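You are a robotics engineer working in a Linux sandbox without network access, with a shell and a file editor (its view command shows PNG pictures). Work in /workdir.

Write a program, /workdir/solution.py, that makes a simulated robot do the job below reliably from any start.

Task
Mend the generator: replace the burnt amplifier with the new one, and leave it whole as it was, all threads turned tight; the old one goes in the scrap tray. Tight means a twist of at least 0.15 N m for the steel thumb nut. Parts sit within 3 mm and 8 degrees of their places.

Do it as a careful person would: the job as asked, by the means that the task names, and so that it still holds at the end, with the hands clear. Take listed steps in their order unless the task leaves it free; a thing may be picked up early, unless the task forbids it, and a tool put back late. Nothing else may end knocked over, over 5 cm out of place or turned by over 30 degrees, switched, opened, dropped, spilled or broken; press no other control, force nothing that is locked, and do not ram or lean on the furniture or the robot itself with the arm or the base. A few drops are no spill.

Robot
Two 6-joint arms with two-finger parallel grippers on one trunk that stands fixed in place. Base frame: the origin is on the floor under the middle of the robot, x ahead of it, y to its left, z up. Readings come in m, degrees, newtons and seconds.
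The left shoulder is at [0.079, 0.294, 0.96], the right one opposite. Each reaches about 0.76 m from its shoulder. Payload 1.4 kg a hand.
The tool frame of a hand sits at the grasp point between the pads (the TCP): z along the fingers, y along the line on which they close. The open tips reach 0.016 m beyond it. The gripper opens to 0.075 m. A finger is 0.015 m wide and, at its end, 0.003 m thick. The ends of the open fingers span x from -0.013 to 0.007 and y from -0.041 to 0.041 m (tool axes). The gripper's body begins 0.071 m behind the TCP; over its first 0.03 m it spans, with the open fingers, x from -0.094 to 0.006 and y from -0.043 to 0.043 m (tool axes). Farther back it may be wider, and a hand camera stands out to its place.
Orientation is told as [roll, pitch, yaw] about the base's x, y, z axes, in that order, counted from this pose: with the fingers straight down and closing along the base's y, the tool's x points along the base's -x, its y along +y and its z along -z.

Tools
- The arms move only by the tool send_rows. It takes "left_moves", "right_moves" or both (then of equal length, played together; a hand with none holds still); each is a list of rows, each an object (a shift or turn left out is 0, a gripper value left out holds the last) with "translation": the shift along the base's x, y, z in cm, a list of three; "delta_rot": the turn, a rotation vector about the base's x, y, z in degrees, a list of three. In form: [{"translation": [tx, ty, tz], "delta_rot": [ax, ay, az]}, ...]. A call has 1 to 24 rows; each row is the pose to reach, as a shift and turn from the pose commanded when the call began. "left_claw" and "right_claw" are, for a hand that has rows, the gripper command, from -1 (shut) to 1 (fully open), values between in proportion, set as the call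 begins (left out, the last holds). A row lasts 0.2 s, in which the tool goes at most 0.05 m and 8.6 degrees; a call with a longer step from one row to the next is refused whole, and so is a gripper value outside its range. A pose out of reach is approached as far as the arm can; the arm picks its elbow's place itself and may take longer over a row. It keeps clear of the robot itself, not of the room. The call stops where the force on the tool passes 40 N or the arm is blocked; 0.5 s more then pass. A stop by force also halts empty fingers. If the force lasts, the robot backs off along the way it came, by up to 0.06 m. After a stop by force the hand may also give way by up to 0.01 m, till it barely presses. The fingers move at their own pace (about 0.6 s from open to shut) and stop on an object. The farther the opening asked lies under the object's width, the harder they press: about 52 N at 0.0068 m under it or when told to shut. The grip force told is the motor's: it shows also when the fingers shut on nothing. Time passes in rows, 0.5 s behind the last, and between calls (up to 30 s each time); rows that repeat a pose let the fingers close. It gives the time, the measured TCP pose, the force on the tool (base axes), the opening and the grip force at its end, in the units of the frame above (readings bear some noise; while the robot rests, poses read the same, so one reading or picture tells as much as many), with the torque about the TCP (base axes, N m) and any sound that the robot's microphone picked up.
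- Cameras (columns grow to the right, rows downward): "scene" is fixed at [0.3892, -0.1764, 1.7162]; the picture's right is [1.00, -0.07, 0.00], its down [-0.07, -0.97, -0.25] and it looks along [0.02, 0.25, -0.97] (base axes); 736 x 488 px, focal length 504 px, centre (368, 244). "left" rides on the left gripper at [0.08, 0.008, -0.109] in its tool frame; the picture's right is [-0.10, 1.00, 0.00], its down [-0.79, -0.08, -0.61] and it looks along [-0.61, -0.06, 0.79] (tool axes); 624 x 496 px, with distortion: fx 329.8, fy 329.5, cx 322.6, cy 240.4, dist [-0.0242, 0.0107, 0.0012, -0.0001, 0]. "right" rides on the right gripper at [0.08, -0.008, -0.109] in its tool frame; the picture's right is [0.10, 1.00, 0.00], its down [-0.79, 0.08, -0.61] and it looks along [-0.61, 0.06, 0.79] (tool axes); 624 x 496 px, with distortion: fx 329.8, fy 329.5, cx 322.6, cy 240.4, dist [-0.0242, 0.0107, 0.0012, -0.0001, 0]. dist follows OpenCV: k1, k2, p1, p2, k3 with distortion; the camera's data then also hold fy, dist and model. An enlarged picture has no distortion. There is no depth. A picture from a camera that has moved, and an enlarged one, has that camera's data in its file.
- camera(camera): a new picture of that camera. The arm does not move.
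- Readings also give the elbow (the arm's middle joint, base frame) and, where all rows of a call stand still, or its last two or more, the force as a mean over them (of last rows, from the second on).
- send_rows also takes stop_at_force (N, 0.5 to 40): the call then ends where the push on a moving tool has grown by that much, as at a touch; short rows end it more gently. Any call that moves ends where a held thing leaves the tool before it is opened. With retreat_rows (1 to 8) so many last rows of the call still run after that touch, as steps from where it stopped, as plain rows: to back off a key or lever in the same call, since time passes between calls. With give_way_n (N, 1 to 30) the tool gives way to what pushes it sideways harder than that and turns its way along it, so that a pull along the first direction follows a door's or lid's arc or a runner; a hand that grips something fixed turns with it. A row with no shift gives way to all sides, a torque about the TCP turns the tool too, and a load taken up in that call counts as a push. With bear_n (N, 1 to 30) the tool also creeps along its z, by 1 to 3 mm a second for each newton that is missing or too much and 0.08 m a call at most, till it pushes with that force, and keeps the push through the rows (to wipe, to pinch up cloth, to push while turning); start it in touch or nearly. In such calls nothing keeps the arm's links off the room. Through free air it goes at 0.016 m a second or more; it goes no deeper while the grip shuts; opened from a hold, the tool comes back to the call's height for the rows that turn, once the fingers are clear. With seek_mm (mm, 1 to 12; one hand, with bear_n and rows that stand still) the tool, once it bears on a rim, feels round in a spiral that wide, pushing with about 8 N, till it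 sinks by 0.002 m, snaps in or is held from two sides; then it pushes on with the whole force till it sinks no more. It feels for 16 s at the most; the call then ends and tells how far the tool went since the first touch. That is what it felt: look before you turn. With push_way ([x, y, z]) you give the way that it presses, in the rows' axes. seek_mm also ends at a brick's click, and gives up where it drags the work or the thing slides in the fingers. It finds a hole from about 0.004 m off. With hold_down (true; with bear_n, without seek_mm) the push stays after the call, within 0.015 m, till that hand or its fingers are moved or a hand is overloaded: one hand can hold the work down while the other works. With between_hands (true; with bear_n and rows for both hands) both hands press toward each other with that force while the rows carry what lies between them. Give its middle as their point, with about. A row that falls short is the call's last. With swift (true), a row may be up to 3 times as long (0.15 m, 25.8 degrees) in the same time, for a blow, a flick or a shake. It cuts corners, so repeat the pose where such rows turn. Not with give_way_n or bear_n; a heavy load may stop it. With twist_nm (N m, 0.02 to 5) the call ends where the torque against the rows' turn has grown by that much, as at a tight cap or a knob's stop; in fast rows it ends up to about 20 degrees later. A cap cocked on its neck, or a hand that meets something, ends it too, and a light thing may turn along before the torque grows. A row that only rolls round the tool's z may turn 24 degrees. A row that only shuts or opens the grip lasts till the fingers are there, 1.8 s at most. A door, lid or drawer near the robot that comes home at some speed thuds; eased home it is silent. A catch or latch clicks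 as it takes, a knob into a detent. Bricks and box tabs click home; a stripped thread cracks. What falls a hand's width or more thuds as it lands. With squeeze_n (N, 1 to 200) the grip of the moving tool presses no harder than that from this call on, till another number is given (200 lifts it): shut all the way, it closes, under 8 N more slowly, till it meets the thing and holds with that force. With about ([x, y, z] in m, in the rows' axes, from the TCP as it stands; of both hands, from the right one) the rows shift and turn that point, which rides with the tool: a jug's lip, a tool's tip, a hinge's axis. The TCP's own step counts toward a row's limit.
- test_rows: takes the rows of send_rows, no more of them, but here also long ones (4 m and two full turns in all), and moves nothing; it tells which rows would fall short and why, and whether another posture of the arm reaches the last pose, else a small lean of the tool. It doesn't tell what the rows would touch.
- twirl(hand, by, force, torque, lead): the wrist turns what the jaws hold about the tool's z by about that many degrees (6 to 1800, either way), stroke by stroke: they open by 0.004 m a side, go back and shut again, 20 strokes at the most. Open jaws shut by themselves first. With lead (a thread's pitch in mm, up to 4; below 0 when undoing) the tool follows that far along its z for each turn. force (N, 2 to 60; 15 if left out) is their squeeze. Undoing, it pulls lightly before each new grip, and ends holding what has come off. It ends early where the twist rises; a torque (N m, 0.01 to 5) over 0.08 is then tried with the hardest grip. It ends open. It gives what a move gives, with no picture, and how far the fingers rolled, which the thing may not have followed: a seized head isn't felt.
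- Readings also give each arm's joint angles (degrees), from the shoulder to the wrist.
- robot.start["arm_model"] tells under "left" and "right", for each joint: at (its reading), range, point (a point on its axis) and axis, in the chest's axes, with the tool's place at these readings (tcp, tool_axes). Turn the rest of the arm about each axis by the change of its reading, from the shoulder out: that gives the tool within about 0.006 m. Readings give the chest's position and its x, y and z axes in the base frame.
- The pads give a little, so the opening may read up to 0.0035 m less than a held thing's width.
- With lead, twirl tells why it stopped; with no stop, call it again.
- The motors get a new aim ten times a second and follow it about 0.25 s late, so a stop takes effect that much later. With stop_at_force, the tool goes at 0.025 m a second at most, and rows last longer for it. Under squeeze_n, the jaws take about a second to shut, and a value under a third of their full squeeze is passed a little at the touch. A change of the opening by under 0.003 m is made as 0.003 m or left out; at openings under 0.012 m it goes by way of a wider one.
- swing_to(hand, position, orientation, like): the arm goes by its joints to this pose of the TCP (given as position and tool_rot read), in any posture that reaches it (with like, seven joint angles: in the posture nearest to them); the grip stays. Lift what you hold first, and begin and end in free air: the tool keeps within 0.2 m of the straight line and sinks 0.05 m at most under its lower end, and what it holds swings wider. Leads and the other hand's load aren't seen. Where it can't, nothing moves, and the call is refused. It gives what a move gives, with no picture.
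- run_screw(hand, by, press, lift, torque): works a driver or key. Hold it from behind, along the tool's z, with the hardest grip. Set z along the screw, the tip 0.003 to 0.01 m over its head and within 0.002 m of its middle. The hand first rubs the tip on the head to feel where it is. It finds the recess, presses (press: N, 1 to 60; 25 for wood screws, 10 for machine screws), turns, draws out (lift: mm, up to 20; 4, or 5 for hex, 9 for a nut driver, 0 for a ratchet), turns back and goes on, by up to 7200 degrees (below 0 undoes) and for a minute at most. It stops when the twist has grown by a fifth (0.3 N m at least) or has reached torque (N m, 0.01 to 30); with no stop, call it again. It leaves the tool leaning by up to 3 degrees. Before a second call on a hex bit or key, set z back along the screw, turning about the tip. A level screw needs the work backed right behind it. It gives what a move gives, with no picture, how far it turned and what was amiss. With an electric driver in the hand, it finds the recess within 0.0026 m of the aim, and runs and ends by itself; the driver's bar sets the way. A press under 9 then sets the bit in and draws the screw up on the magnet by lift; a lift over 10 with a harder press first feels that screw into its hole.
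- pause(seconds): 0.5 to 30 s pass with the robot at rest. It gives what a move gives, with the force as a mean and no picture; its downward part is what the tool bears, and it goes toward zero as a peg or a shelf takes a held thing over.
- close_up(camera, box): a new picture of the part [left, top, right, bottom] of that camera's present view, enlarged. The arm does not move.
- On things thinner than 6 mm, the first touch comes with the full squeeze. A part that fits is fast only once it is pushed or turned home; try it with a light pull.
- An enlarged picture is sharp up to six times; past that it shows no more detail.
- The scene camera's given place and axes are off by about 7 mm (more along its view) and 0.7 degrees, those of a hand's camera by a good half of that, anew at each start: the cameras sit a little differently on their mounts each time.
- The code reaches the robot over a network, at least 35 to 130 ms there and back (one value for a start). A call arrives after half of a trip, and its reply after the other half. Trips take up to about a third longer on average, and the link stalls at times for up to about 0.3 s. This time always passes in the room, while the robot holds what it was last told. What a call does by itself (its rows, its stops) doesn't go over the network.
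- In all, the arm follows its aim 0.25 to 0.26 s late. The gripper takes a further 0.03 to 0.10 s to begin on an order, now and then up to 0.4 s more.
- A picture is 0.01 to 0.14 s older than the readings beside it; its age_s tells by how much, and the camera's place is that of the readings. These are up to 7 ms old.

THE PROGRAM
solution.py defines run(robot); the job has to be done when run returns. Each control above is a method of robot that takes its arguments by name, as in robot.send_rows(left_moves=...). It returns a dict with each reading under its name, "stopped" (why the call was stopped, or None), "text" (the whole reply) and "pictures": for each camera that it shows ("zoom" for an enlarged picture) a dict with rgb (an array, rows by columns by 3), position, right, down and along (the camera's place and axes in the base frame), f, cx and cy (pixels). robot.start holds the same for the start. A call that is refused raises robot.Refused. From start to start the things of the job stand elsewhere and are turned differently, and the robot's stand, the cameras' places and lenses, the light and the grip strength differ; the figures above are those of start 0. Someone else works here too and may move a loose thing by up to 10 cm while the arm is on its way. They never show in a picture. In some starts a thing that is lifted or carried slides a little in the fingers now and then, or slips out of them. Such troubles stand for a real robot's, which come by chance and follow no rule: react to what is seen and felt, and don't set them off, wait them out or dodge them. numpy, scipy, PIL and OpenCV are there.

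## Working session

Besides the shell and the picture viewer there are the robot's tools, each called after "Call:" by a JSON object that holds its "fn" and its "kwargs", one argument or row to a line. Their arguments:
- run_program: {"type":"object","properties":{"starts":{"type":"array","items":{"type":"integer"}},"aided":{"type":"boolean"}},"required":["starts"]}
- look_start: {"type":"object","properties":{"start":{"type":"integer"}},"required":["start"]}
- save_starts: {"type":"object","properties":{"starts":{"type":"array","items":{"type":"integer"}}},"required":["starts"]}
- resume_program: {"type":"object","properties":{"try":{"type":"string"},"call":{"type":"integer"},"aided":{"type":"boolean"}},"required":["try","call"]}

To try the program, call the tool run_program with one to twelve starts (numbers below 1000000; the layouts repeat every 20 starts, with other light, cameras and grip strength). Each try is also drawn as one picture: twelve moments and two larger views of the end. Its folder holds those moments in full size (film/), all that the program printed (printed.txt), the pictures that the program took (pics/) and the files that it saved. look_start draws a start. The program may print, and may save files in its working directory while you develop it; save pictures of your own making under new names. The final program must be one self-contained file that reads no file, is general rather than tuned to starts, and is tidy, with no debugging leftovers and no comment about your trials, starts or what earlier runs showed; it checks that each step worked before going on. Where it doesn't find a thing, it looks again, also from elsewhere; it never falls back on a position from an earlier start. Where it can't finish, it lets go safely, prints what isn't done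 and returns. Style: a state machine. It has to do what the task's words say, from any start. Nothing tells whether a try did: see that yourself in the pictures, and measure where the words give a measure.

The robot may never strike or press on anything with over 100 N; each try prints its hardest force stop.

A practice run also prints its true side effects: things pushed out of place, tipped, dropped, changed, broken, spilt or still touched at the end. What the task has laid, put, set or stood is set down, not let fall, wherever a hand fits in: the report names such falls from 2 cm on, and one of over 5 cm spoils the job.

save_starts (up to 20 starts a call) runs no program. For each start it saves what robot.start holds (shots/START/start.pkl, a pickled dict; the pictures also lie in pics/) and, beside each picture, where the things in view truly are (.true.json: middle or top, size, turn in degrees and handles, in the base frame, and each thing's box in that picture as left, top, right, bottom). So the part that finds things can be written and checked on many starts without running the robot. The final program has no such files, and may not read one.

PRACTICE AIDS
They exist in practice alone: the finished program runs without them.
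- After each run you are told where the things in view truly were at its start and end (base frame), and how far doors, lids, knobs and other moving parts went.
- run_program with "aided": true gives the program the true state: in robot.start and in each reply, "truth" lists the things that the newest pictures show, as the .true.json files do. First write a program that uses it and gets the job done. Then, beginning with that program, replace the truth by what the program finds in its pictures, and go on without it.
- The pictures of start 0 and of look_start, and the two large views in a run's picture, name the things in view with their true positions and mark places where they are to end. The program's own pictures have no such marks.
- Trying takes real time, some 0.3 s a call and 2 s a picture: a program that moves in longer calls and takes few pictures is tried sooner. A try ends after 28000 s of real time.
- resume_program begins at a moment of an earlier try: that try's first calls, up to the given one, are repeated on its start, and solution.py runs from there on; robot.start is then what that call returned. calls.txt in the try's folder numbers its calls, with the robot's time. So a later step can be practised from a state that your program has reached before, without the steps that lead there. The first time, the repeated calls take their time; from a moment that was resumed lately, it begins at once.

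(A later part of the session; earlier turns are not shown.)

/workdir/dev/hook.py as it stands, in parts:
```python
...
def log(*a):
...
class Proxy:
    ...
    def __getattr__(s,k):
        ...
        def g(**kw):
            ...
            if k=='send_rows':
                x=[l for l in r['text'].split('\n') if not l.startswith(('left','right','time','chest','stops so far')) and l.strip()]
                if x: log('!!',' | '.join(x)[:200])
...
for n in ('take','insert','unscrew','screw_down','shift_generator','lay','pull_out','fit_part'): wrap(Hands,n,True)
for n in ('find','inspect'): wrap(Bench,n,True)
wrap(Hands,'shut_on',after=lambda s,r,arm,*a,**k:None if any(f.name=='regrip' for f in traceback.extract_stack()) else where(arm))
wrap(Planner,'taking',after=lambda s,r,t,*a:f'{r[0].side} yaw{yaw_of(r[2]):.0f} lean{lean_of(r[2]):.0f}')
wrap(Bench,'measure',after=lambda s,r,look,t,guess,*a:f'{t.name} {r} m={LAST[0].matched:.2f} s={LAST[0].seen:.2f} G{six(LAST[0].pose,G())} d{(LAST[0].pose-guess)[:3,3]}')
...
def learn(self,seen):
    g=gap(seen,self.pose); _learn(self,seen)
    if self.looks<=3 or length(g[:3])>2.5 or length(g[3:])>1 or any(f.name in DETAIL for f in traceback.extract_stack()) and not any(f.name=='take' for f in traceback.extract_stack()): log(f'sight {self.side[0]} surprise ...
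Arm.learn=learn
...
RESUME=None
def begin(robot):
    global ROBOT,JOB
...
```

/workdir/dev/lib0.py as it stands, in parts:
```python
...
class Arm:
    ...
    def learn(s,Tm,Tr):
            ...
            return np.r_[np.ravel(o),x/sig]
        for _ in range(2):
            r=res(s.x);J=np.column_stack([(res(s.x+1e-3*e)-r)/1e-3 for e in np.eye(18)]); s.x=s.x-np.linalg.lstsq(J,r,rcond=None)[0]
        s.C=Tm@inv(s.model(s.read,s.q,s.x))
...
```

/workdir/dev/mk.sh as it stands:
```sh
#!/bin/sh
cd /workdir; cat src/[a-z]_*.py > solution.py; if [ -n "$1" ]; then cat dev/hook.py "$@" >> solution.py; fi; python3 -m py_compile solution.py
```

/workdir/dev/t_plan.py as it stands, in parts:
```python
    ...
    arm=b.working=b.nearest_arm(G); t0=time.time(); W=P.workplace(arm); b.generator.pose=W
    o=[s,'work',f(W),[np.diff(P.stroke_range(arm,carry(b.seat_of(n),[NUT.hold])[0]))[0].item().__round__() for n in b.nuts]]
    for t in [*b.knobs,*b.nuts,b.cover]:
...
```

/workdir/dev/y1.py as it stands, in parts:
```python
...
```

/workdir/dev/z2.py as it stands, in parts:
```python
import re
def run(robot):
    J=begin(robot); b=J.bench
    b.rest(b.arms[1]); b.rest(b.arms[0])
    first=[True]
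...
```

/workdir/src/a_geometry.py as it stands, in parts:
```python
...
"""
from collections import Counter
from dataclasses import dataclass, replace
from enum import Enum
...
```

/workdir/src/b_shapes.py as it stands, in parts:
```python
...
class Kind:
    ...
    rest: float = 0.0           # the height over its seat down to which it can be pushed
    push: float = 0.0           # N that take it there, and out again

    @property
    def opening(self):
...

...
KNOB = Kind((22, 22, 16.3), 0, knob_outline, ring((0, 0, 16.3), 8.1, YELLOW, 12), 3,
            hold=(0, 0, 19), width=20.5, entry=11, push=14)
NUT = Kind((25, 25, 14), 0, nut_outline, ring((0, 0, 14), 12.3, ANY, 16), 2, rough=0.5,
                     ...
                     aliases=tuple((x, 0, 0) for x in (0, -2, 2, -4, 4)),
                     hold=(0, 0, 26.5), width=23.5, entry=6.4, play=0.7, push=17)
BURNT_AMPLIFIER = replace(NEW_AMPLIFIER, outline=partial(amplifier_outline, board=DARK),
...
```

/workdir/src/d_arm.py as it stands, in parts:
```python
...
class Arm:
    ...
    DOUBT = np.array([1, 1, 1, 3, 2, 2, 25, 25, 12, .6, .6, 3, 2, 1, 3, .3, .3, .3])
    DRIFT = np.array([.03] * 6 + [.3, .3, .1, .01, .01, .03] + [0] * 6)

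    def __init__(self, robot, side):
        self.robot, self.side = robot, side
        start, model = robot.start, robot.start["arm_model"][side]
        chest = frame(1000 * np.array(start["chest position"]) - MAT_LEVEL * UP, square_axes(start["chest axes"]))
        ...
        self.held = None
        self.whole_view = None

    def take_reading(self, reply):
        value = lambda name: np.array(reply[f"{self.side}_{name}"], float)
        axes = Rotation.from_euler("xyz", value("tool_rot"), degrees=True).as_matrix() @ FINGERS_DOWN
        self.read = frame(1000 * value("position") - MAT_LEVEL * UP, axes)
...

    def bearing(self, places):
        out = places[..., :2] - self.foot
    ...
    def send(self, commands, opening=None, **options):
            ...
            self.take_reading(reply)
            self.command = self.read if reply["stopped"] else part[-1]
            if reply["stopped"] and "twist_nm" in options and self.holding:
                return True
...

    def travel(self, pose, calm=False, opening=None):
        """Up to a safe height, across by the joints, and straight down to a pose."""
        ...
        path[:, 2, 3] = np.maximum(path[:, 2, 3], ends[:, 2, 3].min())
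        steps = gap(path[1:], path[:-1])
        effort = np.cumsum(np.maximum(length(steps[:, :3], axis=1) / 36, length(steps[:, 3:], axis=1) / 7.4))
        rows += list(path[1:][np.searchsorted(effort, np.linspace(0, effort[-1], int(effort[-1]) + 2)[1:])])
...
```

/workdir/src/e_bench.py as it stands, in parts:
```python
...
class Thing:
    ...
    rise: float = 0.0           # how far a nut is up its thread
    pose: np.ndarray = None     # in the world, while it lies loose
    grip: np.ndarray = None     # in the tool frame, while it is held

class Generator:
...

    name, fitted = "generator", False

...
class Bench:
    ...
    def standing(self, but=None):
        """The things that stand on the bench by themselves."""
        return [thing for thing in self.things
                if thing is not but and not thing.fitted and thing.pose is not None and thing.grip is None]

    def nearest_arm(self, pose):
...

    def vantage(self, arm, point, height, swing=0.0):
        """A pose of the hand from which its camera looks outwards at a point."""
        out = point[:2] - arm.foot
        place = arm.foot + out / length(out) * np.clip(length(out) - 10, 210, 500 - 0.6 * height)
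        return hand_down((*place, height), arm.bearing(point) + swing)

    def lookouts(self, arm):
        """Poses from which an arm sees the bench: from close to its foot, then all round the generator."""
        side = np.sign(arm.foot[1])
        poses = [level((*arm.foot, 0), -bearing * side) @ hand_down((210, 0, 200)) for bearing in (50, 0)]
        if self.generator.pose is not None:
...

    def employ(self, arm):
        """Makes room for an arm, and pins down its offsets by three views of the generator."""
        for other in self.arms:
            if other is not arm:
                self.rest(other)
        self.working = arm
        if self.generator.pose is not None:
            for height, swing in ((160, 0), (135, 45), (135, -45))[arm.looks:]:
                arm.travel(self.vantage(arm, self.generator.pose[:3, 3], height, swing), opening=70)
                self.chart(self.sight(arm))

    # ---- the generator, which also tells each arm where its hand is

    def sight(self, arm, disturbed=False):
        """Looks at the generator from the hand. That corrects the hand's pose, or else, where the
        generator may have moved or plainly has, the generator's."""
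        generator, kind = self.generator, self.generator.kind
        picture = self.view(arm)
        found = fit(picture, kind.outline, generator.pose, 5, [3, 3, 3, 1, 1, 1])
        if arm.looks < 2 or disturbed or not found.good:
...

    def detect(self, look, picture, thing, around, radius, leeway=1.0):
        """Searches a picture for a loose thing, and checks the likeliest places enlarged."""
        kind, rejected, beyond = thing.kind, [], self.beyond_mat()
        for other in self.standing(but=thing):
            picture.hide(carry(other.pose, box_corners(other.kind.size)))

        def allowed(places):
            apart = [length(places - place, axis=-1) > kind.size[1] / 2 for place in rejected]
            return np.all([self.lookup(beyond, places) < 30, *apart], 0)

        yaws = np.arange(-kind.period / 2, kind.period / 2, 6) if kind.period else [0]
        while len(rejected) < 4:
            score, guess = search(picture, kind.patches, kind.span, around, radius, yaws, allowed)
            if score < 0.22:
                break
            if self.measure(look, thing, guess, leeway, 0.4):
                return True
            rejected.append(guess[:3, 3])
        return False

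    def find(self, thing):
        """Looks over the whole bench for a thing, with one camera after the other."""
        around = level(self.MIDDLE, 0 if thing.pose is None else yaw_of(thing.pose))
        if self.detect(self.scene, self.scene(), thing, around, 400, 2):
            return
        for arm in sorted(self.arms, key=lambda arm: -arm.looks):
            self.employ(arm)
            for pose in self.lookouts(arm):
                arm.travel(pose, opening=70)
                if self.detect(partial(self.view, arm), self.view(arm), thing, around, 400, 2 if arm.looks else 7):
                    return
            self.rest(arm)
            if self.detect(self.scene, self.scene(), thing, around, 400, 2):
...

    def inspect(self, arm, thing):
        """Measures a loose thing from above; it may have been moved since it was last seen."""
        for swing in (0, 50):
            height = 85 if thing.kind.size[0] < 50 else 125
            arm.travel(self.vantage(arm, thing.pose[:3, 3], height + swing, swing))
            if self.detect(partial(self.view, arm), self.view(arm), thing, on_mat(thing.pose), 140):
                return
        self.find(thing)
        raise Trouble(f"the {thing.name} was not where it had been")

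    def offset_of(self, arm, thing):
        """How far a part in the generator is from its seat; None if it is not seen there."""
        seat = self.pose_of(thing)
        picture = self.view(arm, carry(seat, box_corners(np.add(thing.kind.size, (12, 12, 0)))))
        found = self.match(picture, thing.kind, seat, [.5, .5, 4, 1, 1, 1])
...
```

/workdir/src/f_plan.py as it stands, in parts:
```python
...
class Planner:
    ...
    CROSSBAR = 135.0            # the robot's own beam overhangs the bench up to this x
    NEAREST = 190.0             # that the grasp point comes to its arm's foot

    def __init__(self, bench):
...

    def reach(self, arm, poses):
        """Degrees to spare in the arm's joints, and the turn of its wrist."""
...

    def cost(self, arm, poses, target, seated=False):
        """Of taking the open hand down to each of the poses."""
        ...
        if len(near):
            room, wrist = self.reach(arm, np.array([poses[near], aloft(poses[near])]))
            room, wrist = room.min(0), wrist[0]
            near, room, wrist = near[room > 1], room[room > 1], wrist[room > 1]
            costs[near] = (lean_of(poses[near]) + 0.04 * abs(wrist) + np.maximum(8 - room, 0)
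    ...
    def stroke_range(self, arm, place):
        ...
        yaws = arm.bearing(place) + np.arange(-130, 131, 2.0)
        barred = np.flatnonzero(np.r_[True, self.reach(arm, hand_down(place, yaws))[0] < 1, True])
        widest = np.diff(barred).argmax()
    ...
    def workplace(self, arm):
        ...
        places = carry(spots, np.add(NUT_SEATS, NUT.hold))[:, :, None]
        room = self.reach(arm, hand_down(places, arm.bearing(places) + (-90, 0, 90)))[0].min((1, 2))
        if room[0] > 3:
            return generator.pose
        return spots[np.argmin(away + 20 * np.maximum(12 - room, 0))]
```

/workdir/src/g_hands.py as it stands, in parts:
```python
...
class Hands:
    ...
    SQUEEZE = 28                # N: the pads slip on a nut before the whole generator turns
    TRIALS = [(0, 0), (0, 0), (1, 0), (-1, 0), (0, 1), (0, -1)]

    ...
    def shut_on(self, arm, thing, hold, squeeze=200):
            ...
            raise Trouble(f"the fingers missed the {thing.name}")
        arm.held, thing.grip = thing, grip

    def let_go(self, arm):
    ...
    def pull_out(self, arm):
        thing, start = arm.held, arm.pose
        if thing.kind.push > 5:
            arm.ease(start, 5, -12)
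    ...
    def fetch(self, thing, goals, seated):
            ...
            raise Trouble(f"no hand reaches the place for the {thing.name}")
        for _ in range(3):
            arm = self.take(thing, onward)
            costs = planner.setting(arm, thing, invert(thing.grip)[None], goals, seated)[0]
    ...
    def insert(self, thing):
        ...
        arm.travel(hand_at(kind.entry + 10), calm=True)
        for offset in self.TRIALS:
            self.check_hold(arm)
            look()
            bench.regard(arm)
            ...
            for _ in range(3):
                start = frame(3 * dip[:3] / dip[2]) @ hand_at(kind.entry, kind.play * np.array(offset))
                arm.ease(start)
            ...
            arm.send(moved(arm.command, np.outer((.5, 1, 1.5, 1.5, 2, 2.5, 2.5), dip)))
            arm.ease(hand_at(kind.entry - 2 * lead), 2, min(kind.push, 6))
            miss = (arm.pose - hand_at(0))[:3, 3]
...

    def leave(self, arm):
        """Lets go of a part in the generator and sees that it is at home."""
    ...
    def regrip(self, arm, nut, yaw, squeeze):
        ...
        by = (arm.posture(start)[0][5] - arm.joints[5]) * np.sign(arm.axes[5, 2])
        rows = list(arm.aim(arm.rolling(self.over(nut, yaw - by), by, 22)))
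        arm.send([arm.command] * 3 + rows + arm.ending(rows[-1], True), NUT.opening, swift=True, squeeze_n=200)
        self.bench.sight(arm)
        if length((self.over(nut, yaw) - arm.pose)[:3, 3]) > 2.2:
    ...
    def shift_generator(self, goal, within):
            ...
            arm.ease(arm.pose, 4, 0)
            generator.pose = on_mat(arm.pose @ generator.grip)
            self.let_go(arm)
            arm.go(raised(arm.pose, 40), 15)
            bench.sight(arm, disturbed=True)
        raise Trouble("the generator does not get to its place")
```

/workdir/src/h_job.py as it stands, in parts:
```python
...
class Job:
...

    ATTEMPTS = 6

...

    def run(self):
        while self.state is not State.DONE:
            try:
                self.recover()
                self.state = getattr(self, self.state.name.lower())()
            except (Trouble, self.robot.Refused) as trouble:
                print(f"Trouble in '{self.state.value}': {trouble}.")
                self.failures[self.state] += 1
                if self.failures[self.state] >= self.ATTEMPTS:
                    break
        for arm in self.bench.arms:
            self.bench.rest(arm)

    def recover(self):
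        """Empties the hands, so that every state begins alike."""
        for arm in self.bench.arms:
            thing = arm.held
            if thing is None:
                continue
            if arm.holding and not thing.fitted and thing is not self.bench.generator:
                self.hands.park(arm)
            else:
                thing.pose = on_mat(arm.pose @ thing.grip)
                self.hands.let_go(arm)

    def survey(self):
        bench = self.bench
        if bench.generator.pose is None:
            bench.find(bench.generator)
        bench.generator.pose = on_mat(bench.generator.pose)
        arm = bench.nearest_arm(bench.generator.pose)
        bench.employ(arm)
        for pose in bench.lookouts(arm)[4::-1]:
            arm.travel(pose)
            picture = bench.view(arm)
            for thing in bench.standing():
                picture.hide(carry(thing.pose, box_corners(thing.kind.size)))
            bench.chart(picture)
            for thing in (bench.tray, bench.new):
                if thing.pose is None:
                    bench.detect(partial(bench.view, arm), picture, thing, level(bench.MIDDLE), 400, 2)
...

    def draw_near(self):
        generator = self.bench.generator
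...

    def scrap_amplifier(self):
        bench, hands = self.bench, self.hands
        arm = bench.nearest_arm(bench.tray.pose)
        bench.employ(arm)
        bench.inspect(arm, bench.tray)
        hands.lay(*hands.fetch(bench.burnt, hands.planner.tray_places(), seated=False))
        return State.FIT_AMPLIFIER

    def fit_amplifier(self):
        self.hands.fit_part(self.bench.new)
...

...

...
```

```bash
cd /workdir && cp -r src old/src_028 && cat > /tmp/e.py <<'E'
exec(open('dev/sub.py').read())
sub('src/a_geometry.py',('from collections import Counter\n','import re\nfrom collections import Counter\nfrom contextlib import suppress\n'))
sub('src/b_shapes.py',
 ('''    push: float = 0.0           # N that take it there, and out again
''','''    push: float = 0.0           # N that take it there
    snaps: bool = False         # whether it is a push fit
'''),
 ('entry=11, push=14)','entry=11, push=16, snaps=True)'),
 ('play=0.7, push=17)','play=0.7, push=17, snaps=True)'))
sub('src/d_arm.py',
 ('''    DRIFT = np.array([.03] * 6 + [.3, .3, .1, .01, .01, .03] + [0] * 6)
''','''    DRIFT = np.array([.03] * 6 + [.3, .3, .1, .01, .01, .03] + [0] * 6)
    WRIST = [(-44, 0, -110), (-44, 0, -200)]                # in the tool frame
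    BODY = 255.0                # the wrist stays beyond this x, clear of the robot's body
    NEAREST = 190.0             # that the grasp point comes to the arm's foot
'''),
 ('''        self.whole_view = None

    def take_reading''','''        self.whole_view = None
        self.heard = set()
        self.refused = []                           # goals that the arm turned out not to reach

    def take_reading'''),
 ('''    def bearing(self, places):''','''    def reach(self, poses):
        """Degrees to spare in the joints, at the poses and over them; and the turn of the wrist."""
        read = self.reading_at(np.array([poses, aloft(poses)]), 1)
        joints, room = self.posture(read)
        barred = length(poses[..., :2, 3] - self.foot, axis=-1) < self.NEAREST
        barred |= carry(read[0], self.WRIST)[..., 0].min(-1) < self.BODY
        for miss in (gap(read[0], goal) for goal in self.refused):
            barred |= (length(miss[..., :2], axis=-1) < 25) & (length(miss[..., 3:], axis=-1) < 20)
        return np.where(barred, -90, room.min(0)), joints[0, ..., 5]

    def bearing(self, places):'''),
 ('''            self.command = self.read if reply["stopped"] else part[-1]
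''','''            self.heard.update(re.findall(r"\\w+", " ".join(re.findall(r"heard:(.*)", reply["text"]))))
            short = re.search(r"out of reach.*?row (\\d+)", reply["text"])
            if short and not reply["stopped"]:
                self.command = [self.command, *part][int(short[1]) - 1]
                self.refused.append(commands[-1])
                raise Trouble(f"the {self.side} arm does not reach that far")
            self.command = self.read if reply["stopped"] else part[-1]
'''),
 ('''    def travel(self, pose, calm=False, opening=None):''','''    def travel(self, pose, calm=False, opening=None):'''),
 ('''length(steps[:, :3], axis=1) / 36, length(steps[:, 3:], axis=1) / 7.4))''','''length(steps[:, :3], axis=1) / pace, length(steps[:, 3:], axis=1) / 7.4))'''),
 ('''        steps = gap(path[1:], path[:-1])
''','''        steps, pace = gap(path[1:], path[:-1]), 36 if self.held is None else 20
'''))

sub('src/e_bench.py',
 ('''    pose: np.ndarray = None     # in the world, while it lies loose
''','''    fallen: bool = False        # it left the fingers by itself and has not been taken up since
    pose: np.ndarray = None     # in the world, while it lies loose
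'''),
 ('''    name, fitted = "generator", False''','''    name, fitted, fallen = "generator", False, False'''),
 ('''        return [thing for thing in self.things
                if thing is not but and not thing.fitted and thing.pose is not None and thing.grip is None]
''','''        return [thing for thing in self.things if thing is not but and thing.pose is not None
                and not thing.fitted and not thing.fallen and thing.grip is None]
'''))
between('src/e_bench.py','    def vantage(','    def lookouts(','''    def vantage(self, arm, point, height, swing=0.0):
        """A pose of the hand from which its camera looks outwards at a point, leaning if that is far."""
        lean, shift = np.array(list(product((0, 12, 24, 36), (0, 25, 50, *range(-40, -281, -40)))), float).T
        back = 10 + height * np.tan(np.radians(lean)) - np.minimum(shift, 0)
        place = np.outer(np.maximum(shift, 0), (1, 0, 0)) + point * (1, 1, 0) + height * UP
        poses = (level(place, arm.bearing(point)) @ frame(np.outer(back, (-1, 0, 0)), turn(np.outer(lean, (0, -1, 0))))
                 @ hand_down((0, 0, 0), swing))
        return poses[np.argmin(lean + 0.6 * abs(shift) + 50 * np.maximum(4 - arm.reach(poses)[0], 0))]

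''')
between('src/e_bench.py','    def employ(','    # ---- the generator, which','''    def employ(self, arm):
        """Makes room for an arm."""
        for other in self.arms:
            if other is not arm:
                self.rest(other)
        self.working = arm

    def calibrate(self, arm):
        """Pins down an arm's offsets by three views of the generator."""
        for height, swing in ((150, 0), (130, 45), (130, -45), (115, 0), (170, 25), (170, -25)):
            if arm.looks < 3:
                self.employ(arm)
                with suppress(Trouble):
                    arm.travel(self.vantage(arm, self.generator.pose[:3, 3], height, swing), opening=70)
                    self.chart(self.sight(arm))
        if arm.looks < 3:
            raise Trouble(f"the {arm.side} camera gets no clear view of the generator")

''')
between('src/e_bench.py','    def detect(','    def find(','''    def detect(self, look, picture, thing, around, radius, leeway=1.0):
        """Searches a picture for a loose thing, and checks the likeliest places enlarged.

        The search is in the plane of the given pose: on the mat, or else on top of the generator.
        """
        kind, rejected, generator = thing.kind, [], self.generator
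        if around[2, 3] > TRAY_FLOOR:
            region = self.footprint(generator.pose, OPEN_CASE.size)
            others = [part for part in generator.parts if part.fitted and part.kind is kind]
        else:
            region = self.beyond_mat() < 30
            others = [other for other in self.standing(but=thing) if (other, thing) != (self.tray, self.burnt)]
        picture = copy(picture)
        picture.hidden = picture.hidden.copy()
        for other in others:
            picture.hide(carry(self.pose_of(other), box_corners(other.kind.size)))

        def allowed(places):
            apart = [length(places - place, axis=-1) > kind.size[1] / 2 for place in rejected]
            return np.all([self.lookup(region, places), *apart], 0)

        yaws = np.arange(-kind.period / 2, kind.period / 2, 6) if kind.period else [0]
        while len(rejected) < 4:
            score, guess = search(picture, kind.patches, kind.span, around, radius, yaws, allowed)
            if score < 0.22:
                break
            if self.measure(look, thing, guess, leeway, 0.4):
                return True
            rejected.append(guess[:3, 3])
        return False

''')
sub('src/a_geometry.py',('from dataclasses','from copy import copy\nfrom dataclasses'))
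sub('src/e_bench.py',('''            self.employ(arm)
            for pose in self.lookouts(arm):
                arm.travel(pose, opening=70)
''','''            self.employ(arm)
            for pose in self.lookouts(arm):
                with suppress(Trouble):
                    arm.travel(pose, opening=70)
'''))
between('src/e_bench.py','    def inspect(','    def offset_of(','''    def inspect(self, arm, thing):
        """Measures a loose thing from above; it may have been moved since it was last seen."""
        floors = (0, COVER_SEAT[2] + 3 if self.cover.fitted else AMPLIFIER_SEAT[2]) if thing.fallen else (0,)
        for swing in (0, 50, -50)[:2 + thing.fallen]:
            height = (85 if thing.kind.size[0] < 50 else 125) + abs(swing) + 30 * thing.fallen
            arm.travel(self.vantage(arm, thing.pose[:3, 3], height, swing), opening=70)
            picture = self.view(arm)
            if any(self.detect(partial(self.view, arm), picture, thing, raised(on_mat(thing.pose), floor), 140,
                               1 + 3 * thing.fallen) for floor in floors):
                return
        self.find(thing)
        raise Trouble(f"the {thing.name} was not where it had been")

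''')

sub('src/f_plan.py',
 ('''    NEAREST = 190.0             # that the grasp point comes to its arm's foot
''',''),
 ('''            room, wrist = self.reach(arm, np.array([poses[near], aloft(poses[near])]))
            room, wrist = room.min(0), wrist[0]
''','''            room, wrist = arm.reach(poses[near])
'''),
 ('self.reach(arm, hand_down(place, yaws))[0]','arm.reach(hand_down(place, yaws))[0]'),
 ('''self.reach(arm, hand_down(places, arm.bearing(places) + (-90, 0, 90)))[0].min((1, 2))
        if room[0] > 3:''','''arm.reach(hand_down(places, arm.bearing(places) + (-70, 0, 70)))[0].min((1, 2))
        if room[0] > 8:'''),
 ('np.maximum(12 - room, 0)','np.maximum(16 - room, 0)'))
between('src/f_plan.py','    def reach(self, arm','    def cost(','')

sub('src/g_hands.py',
 ('TRIALS = [(0, 0), (0, 0), (1, 0), (-1, 0), (0, 1), (0, -1)]','TRIALS = [(0, 0), (0, 0), (0, -1), (0, 1), (1, 0), (-1, 0)]'),
 ('''        arm.held, thing.grip = thing, grip
''','''        arm.held, thing.grip, thing.fallen = thing, grip, False
'''),
 ('if thing.kind.push > 5:','if thing.kind.snaps:'),
 ('''        rows = list(arm.aim(arm.rolling(self.over(nut, yaw - by), by, 22)))
        arm.send([arm.command] * 3 + rows + arm.ending(rows[-1], True), NUT.opening, swift=True, squeeze_n=200)
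''','''        rows = list(arm.aim(arm.rolling(raised(self.over(nut, yaw - by), 5), by, 22)))
        arm.send([arm.command] * 3 + rows + arm.ending(arm.aim(start), True), NUT.opening, swift=True, squeeze_n=200)
'''))
between('src/g_hands.py','''            arm.ease(hand_at(kind.entry - 2 * lead), 2''','    def leave(','''            lure = aim.copy()
            for _ in range(4):
                arm.ease(hand_at(kind.entry - 2 * lead, lure), 2, min(kind.push, 5))
                look()
                place = (invert(bench.generator.pose) @ arm.pose @ thing.grip)[:3, 3] - thing.seat
                if length(place[:2]) > 4:
                    break
                if place[2] < kind.entry - lead:
                    self.push_home(arm, hand_at(kind.rest))
                    return arm
                lure += np.clip(1.5 * (aim - place[:2]), -2, 2)
            arm.ease(hand_at(kind.entry + 8), 4, -1)
        raise Trouble(f"the {thing.name} does not go in")

    def push_home(self, arm, goal):
        """Pushes the held part down; a push fit harder and harder, until it is heard to snap in."""
        thing = arm.held
        thing.fitted, thing.rise = True, thing.kind.rest
        for more in (0, 6, 12):
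            arm.ease(goal, 4, thing.kind.push + more)
            self.check_hold(arm)
            if "snap" in arm.heard or not thing.kind.snaps:
                arm.ease(arm.pose, 8, 0)
                return
        arm.ease(arm.pose, 8, 0)
        raise Trouble(f"the {thing.name} does not snap in")

''')
sub('src/g_hands.py',
 ('''        for offset in self.TRIALS:
            self.check_hold(arm)
''','''        arm.heard.clear()
        for aim in kind.play * np.array(self.TRIALS):
            self.check_hold(arm)
'''),
 ('hand_at(kind.entry, kind.play * np.array(offset))','hand_at(kind.entry, aim)'),
 ('''            for _ in range(3):
                start = frame''','''            for _ in range(2):
                start = frame'''),
 ('''            generator.pose = on_mat(arm.pose @ generator.grip)
            self.let_go(arm)
            arm.go(raised(arm.pose, 40), 15)
            bench.sight(arm, disturbed=True)
        raise Trouble("the generator does not get to its place")
''','''            self.release_generator(arm)
        raise Trouble("the generator does not get to its place")

    def release_generator(self, arm):
        generator = self.bench.generator
        generator.pose = on_mat(arm.pose @ generator.grip)
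        self.let_go(arm)
        arm.go(raised(arm.pose, 40), 15)
        self.bench.sight(arm, disturbed=True)

    # ---- after trouble

    def free(self, arm):
        """Empties a hand, and notes where a thing that slipped out of it has to be looked for."""
        bench, thing = self.bench, arm.held
        if thing is bench.generator:
            self.release_generator(arm)
        elif arm.holding and not thing.fitted:
            self.park(arm)
        else:
            slipped = not arm.holding
            thing.pose = on_mat(arm.pose @ thing.grip)
            thing.fallen = not thing.fitted
            self.let_go(arm)
            if slipped and thing.fitted and thing is not bench.cover:
                arm.go(raised(arm.pose, 30), 15)
                bench.sight(arm)
                thing.fitted = bench.offset_of(arm, thing) is not None
                thing.fallen = not thing.fitted

    def rescue(self, thing):
        """Finds a thing that fell, takes it up and lays it in a clear place."""
        self.bench.inspect(self.bench.working, thing)
        self.park(self.take(thing))
'''))

between('src/h_job.py','    def run(self):','    def draw_near(','''    def run(self):
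        while self.state is not State.DONE and self.failures[self.state] < self.ATTEMPTS:
            try:
                self.recover()
                self.state = getattr(self, self.state.name.lower())()
            except (Trouble, self.robot.Refused) as trouble:
                print(f"Trouble in '{self.state.value}': {trouble}.")
                self.failures[self.state] += 1
        self.withdraw()

    def recover(self):
        """Empties the hands and clears up what fell, so that every state begins alike."""
        for arm in self.bench.arms:
            if arm.held is not None:
                self.hands.free(arm)
        for thing in self.bench.things:
            if thing.fallen:
                self.hands.rescue(thing)

    def withdraw(self):
        """Lets go, takes the arms away and tells what is left undone."""
        for arm, _ in product(self.bench.arms, range(3)):
            with suppress(Trouble, self.robot.Refused):
                if arm.held is not None:
                    self.hands.free(arm)
                self.bench.rest(arm)
        left = [state.value for state in list(State)[list(State).index(self.state):-1]]
        print(f"Not done: {'; '.join(left)}." if left else "The generator is mended.")

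    def survey(self):
        bench = self.bench
        if bench.generator.pose is None:
            bench.find(bench.generator)
        bench.generator.pose = on_mat(bench.generator.pose)
        arm = bench.nearest_arm(bench.generator.pose)
        for each in sorted(bench.arms, key=lambda each: each is arm):
            bench.calibrate(each)
        bench.employ(arm)
        for pose in bench.lookouts(arm)[4::-1]:
            with suppress(Trouble):
                arm.travel(pose)
            picture = bench.view(arm)
            for thing in (bench.tray, bench.new):
                if thing.pose is None:
                    bench.detect(partial(bench.view, arm), picture, thing, level(bench.MIDDLE), 400, 2)
            for thing in bench.standing():
                picture.hide(carry(thing.pose, box_corners(thing.kind.size)))
            bench.chart(picture)
        for thing in (bench.tray, bench.new):
            if thing.pose is None:
                bench.find(thing)
        return State.DRAW_NEAR

''')
between('src/h_job.py','    def scrap_amplifier(','    def fit_amplifier(','''    def scrap_amplifier(self):
        if not self.scrapped():
            self.hands.lay(*self.hands.fetch(self.bench.burnt, self.hands.planner.tray_places(), seated=False))
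            if not self.scrapped():
                raise Trouble("the burnt amplifier is not in the scrap tray")
        return State.FIT_AMPLIFIER

    def scrapped(self):
        """Looks at the tray, and tells whether the burnt amplifier lies in it."""
        bench, burnt, tray = self.bench, self.bench.burnt, self.bench.tray
        arm = bench.nearest_arm(tray.pose)
        bench.employ(arm)
        bench.inspect(arm, tray)
        if burnt.fitted:
            return False
        bench.detect(partial(bench.view, arm), bench.view(arm), burnt, raised(on_mat(tray.pose), TRAY_FLOOR), 30)
        return (abs((invert(tray.pose) @ burnt.pose)[:2, 3]) < np.array(TRAY.size[:2]) / 2 - 12).all()

''')
sub('src/h_job.py',('ATTEMPTS = 6','ATTEMPTS = 8'))
sub('dev/hook.py',
 ("if not l.startswith(('left','right','time','chest','stops so far')) and l.strip()]","if 'out of reach' in l or not l.startswith(('left','right','time','chest','stops so far')) and l.strip()]"),
 ("for n in ('find','inspect'): wrap(Bench,n,True)","for n in ('find','inspect'): wrap(Bench,n,True)\nwrap(Hands,'rescue',True)\nwrap(Arm,'ease',after=lambda s,r,pose,step=3,force=None:f'miss{r} sag{s.sag} F{s.force}' if force is None and length(r)>4 else None)"),
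 ("    if self.looks<=3 or length(g[:3])>2.5 or length(g[3:])>1 or any(f.name in DETAIL for f in traceback.extract_stack()) and not any(f.name=='take' for f in traceback.extract_stack()): log(","    if self.looks<=3 or length(g[:3])>2.5 or length(g[3:])>1: log("),
 ("def begin(robot):","_free=Hands.free\ndef free(self,arm):\n    t=arm.held; _free(self,arm)\n    log('free',t.name,'fallen',t.fallen,'fitted',t.fitted,brief(t.pose))\nHands.free=free\n_rescue=Hands.rescue\ndef rescue(self,t):\n    self.bench.scene(); log('TRUTH',t.name,tru(TRUE[t.name.split()[-1]])); _rescue(self,t)\nHands.rescue=rescue\ndef begin(robot):"))
E
python3 /tmp/e.py && printf "DETAIL={'insert'}\nJob.ATTEMPTS=4\n" > dev/y1.py && dev/mk.sh dev/y1.py && sed -i 's/P.stroke_range(arm,/P.stroke_range(arm,/' dev/t_plan.py && (for s in 0 2 3 5 6 8; do python3 dev/t_plan.py $s & done; wait) 2>&1 | cut -c1-260; nproc
```

```text
5 work G[-62 -16]y-0l0 [236, 232] l G[-39  86]y-30l0 l G[-186  -39]y30l0 l G[29 86]y90l0 l G[63  7]y-90l0 l G[-203   80]y30l0 16s

     burnt amplifier [59, 28] | take r l0 set G[255  31]y-120l22 hand G[250  22]y60l22 40 
     new amplifier [0, 3] | take r l0 set G[-62   0]y180l0 hand G[-62   0]y180l0 3 24s
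6 work G[-117  -37]y-0l0 [236, 232] l G[-156   59]y-30l0 l G[-88  59]y30l0 l G[-213   93]y-0l0 l G[-145  115]y-0l0 l G[-264  -37]y90l0 16s

     burnt amplifier [1000, 26] | take r l0 set G[238 -43]y-139l22 hand G[231 -49]y41l22 34 
     new amplifier [0, 3] | take r l0 set G[-117  -21]y-0l0 hand G[-117  -21]y180l0 3 24s
3 work G[-51 -35]y-0l0 [236, 232] l G[-91  61]y-0l0 l G[-23  61]y60l0 l G[-124  118]y-0l0 l G[-57 118]y-0l0 l G[-198  -13]y90l0 20s

     burnt amplifier [59, 60] | take l l0 park G[-192  118]y30l0 | take l l28 set G[255  40]y30l22 hand G[240  31]y30l50 63 
     new amplifier [1, 1000] | take l l7 set G[-51 -19]y180l0 hand G[-51 -19]y-0l0 1 26s
8 work G[0 0]y-0l0 [236, 232] l G[-108   83]y-0l0 l G[-86 -98]y-0l0 l G[-40 106]y-30l0 l G[-165  117]y60l0 l G[-187  -30]y30l0 24s

     burnt amplifier [32, 42] | take l l0 park G[-210   72]y60l0 | take l l7 set G[214  14]y32l22 hand G[204   7]y32l29 40 
     new amplifier [1, 1000] | take l l25 park G[ 28 106]y-60l0 | take l l0 set G[ 0 16]y-0l0 hand G[ 0 16]y-0l0 1 31s
0 work G[-23 -10]y-0l0 [236, 232] l G[-23  92]y-30l0 l G[-136  -89]y30l0 l G[45 92]y60l0 l G[102 -10]y-90l0 l G[-170   58]y60l0 23s

     burnt amplifier [42, 15] | take l l0 park G[ -34 -100]y-0l0 | take r l7 set G[246 -34]y131l0 hand G[247 -35]y-49l7 15 
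     new amplifier [1, 1000] | take l l16 park G[-272   69]y60l0 | take l l0 set G[-23   6]y-0l0 hand G[-23   6]y-0l0 1 31s
2 work G[0 0]y-0l0 [236, 232] l G[ -6 108]y-30l0 l G[50 97]y30l0 l G[ 62 -95]y-0l0 l G[118 -39]y-0l0 l G[-148   69]y60l0 23s

     burnt amplifier [4, 18] | take l l0 set G[153  62]y-86l0 hand G[153  62]y-86l0 4 
     new amplifier [0, 3] | take r l0 set G[ 0 16]y180l0 hand G[ 0 16]y180l0 3 33s
2
```

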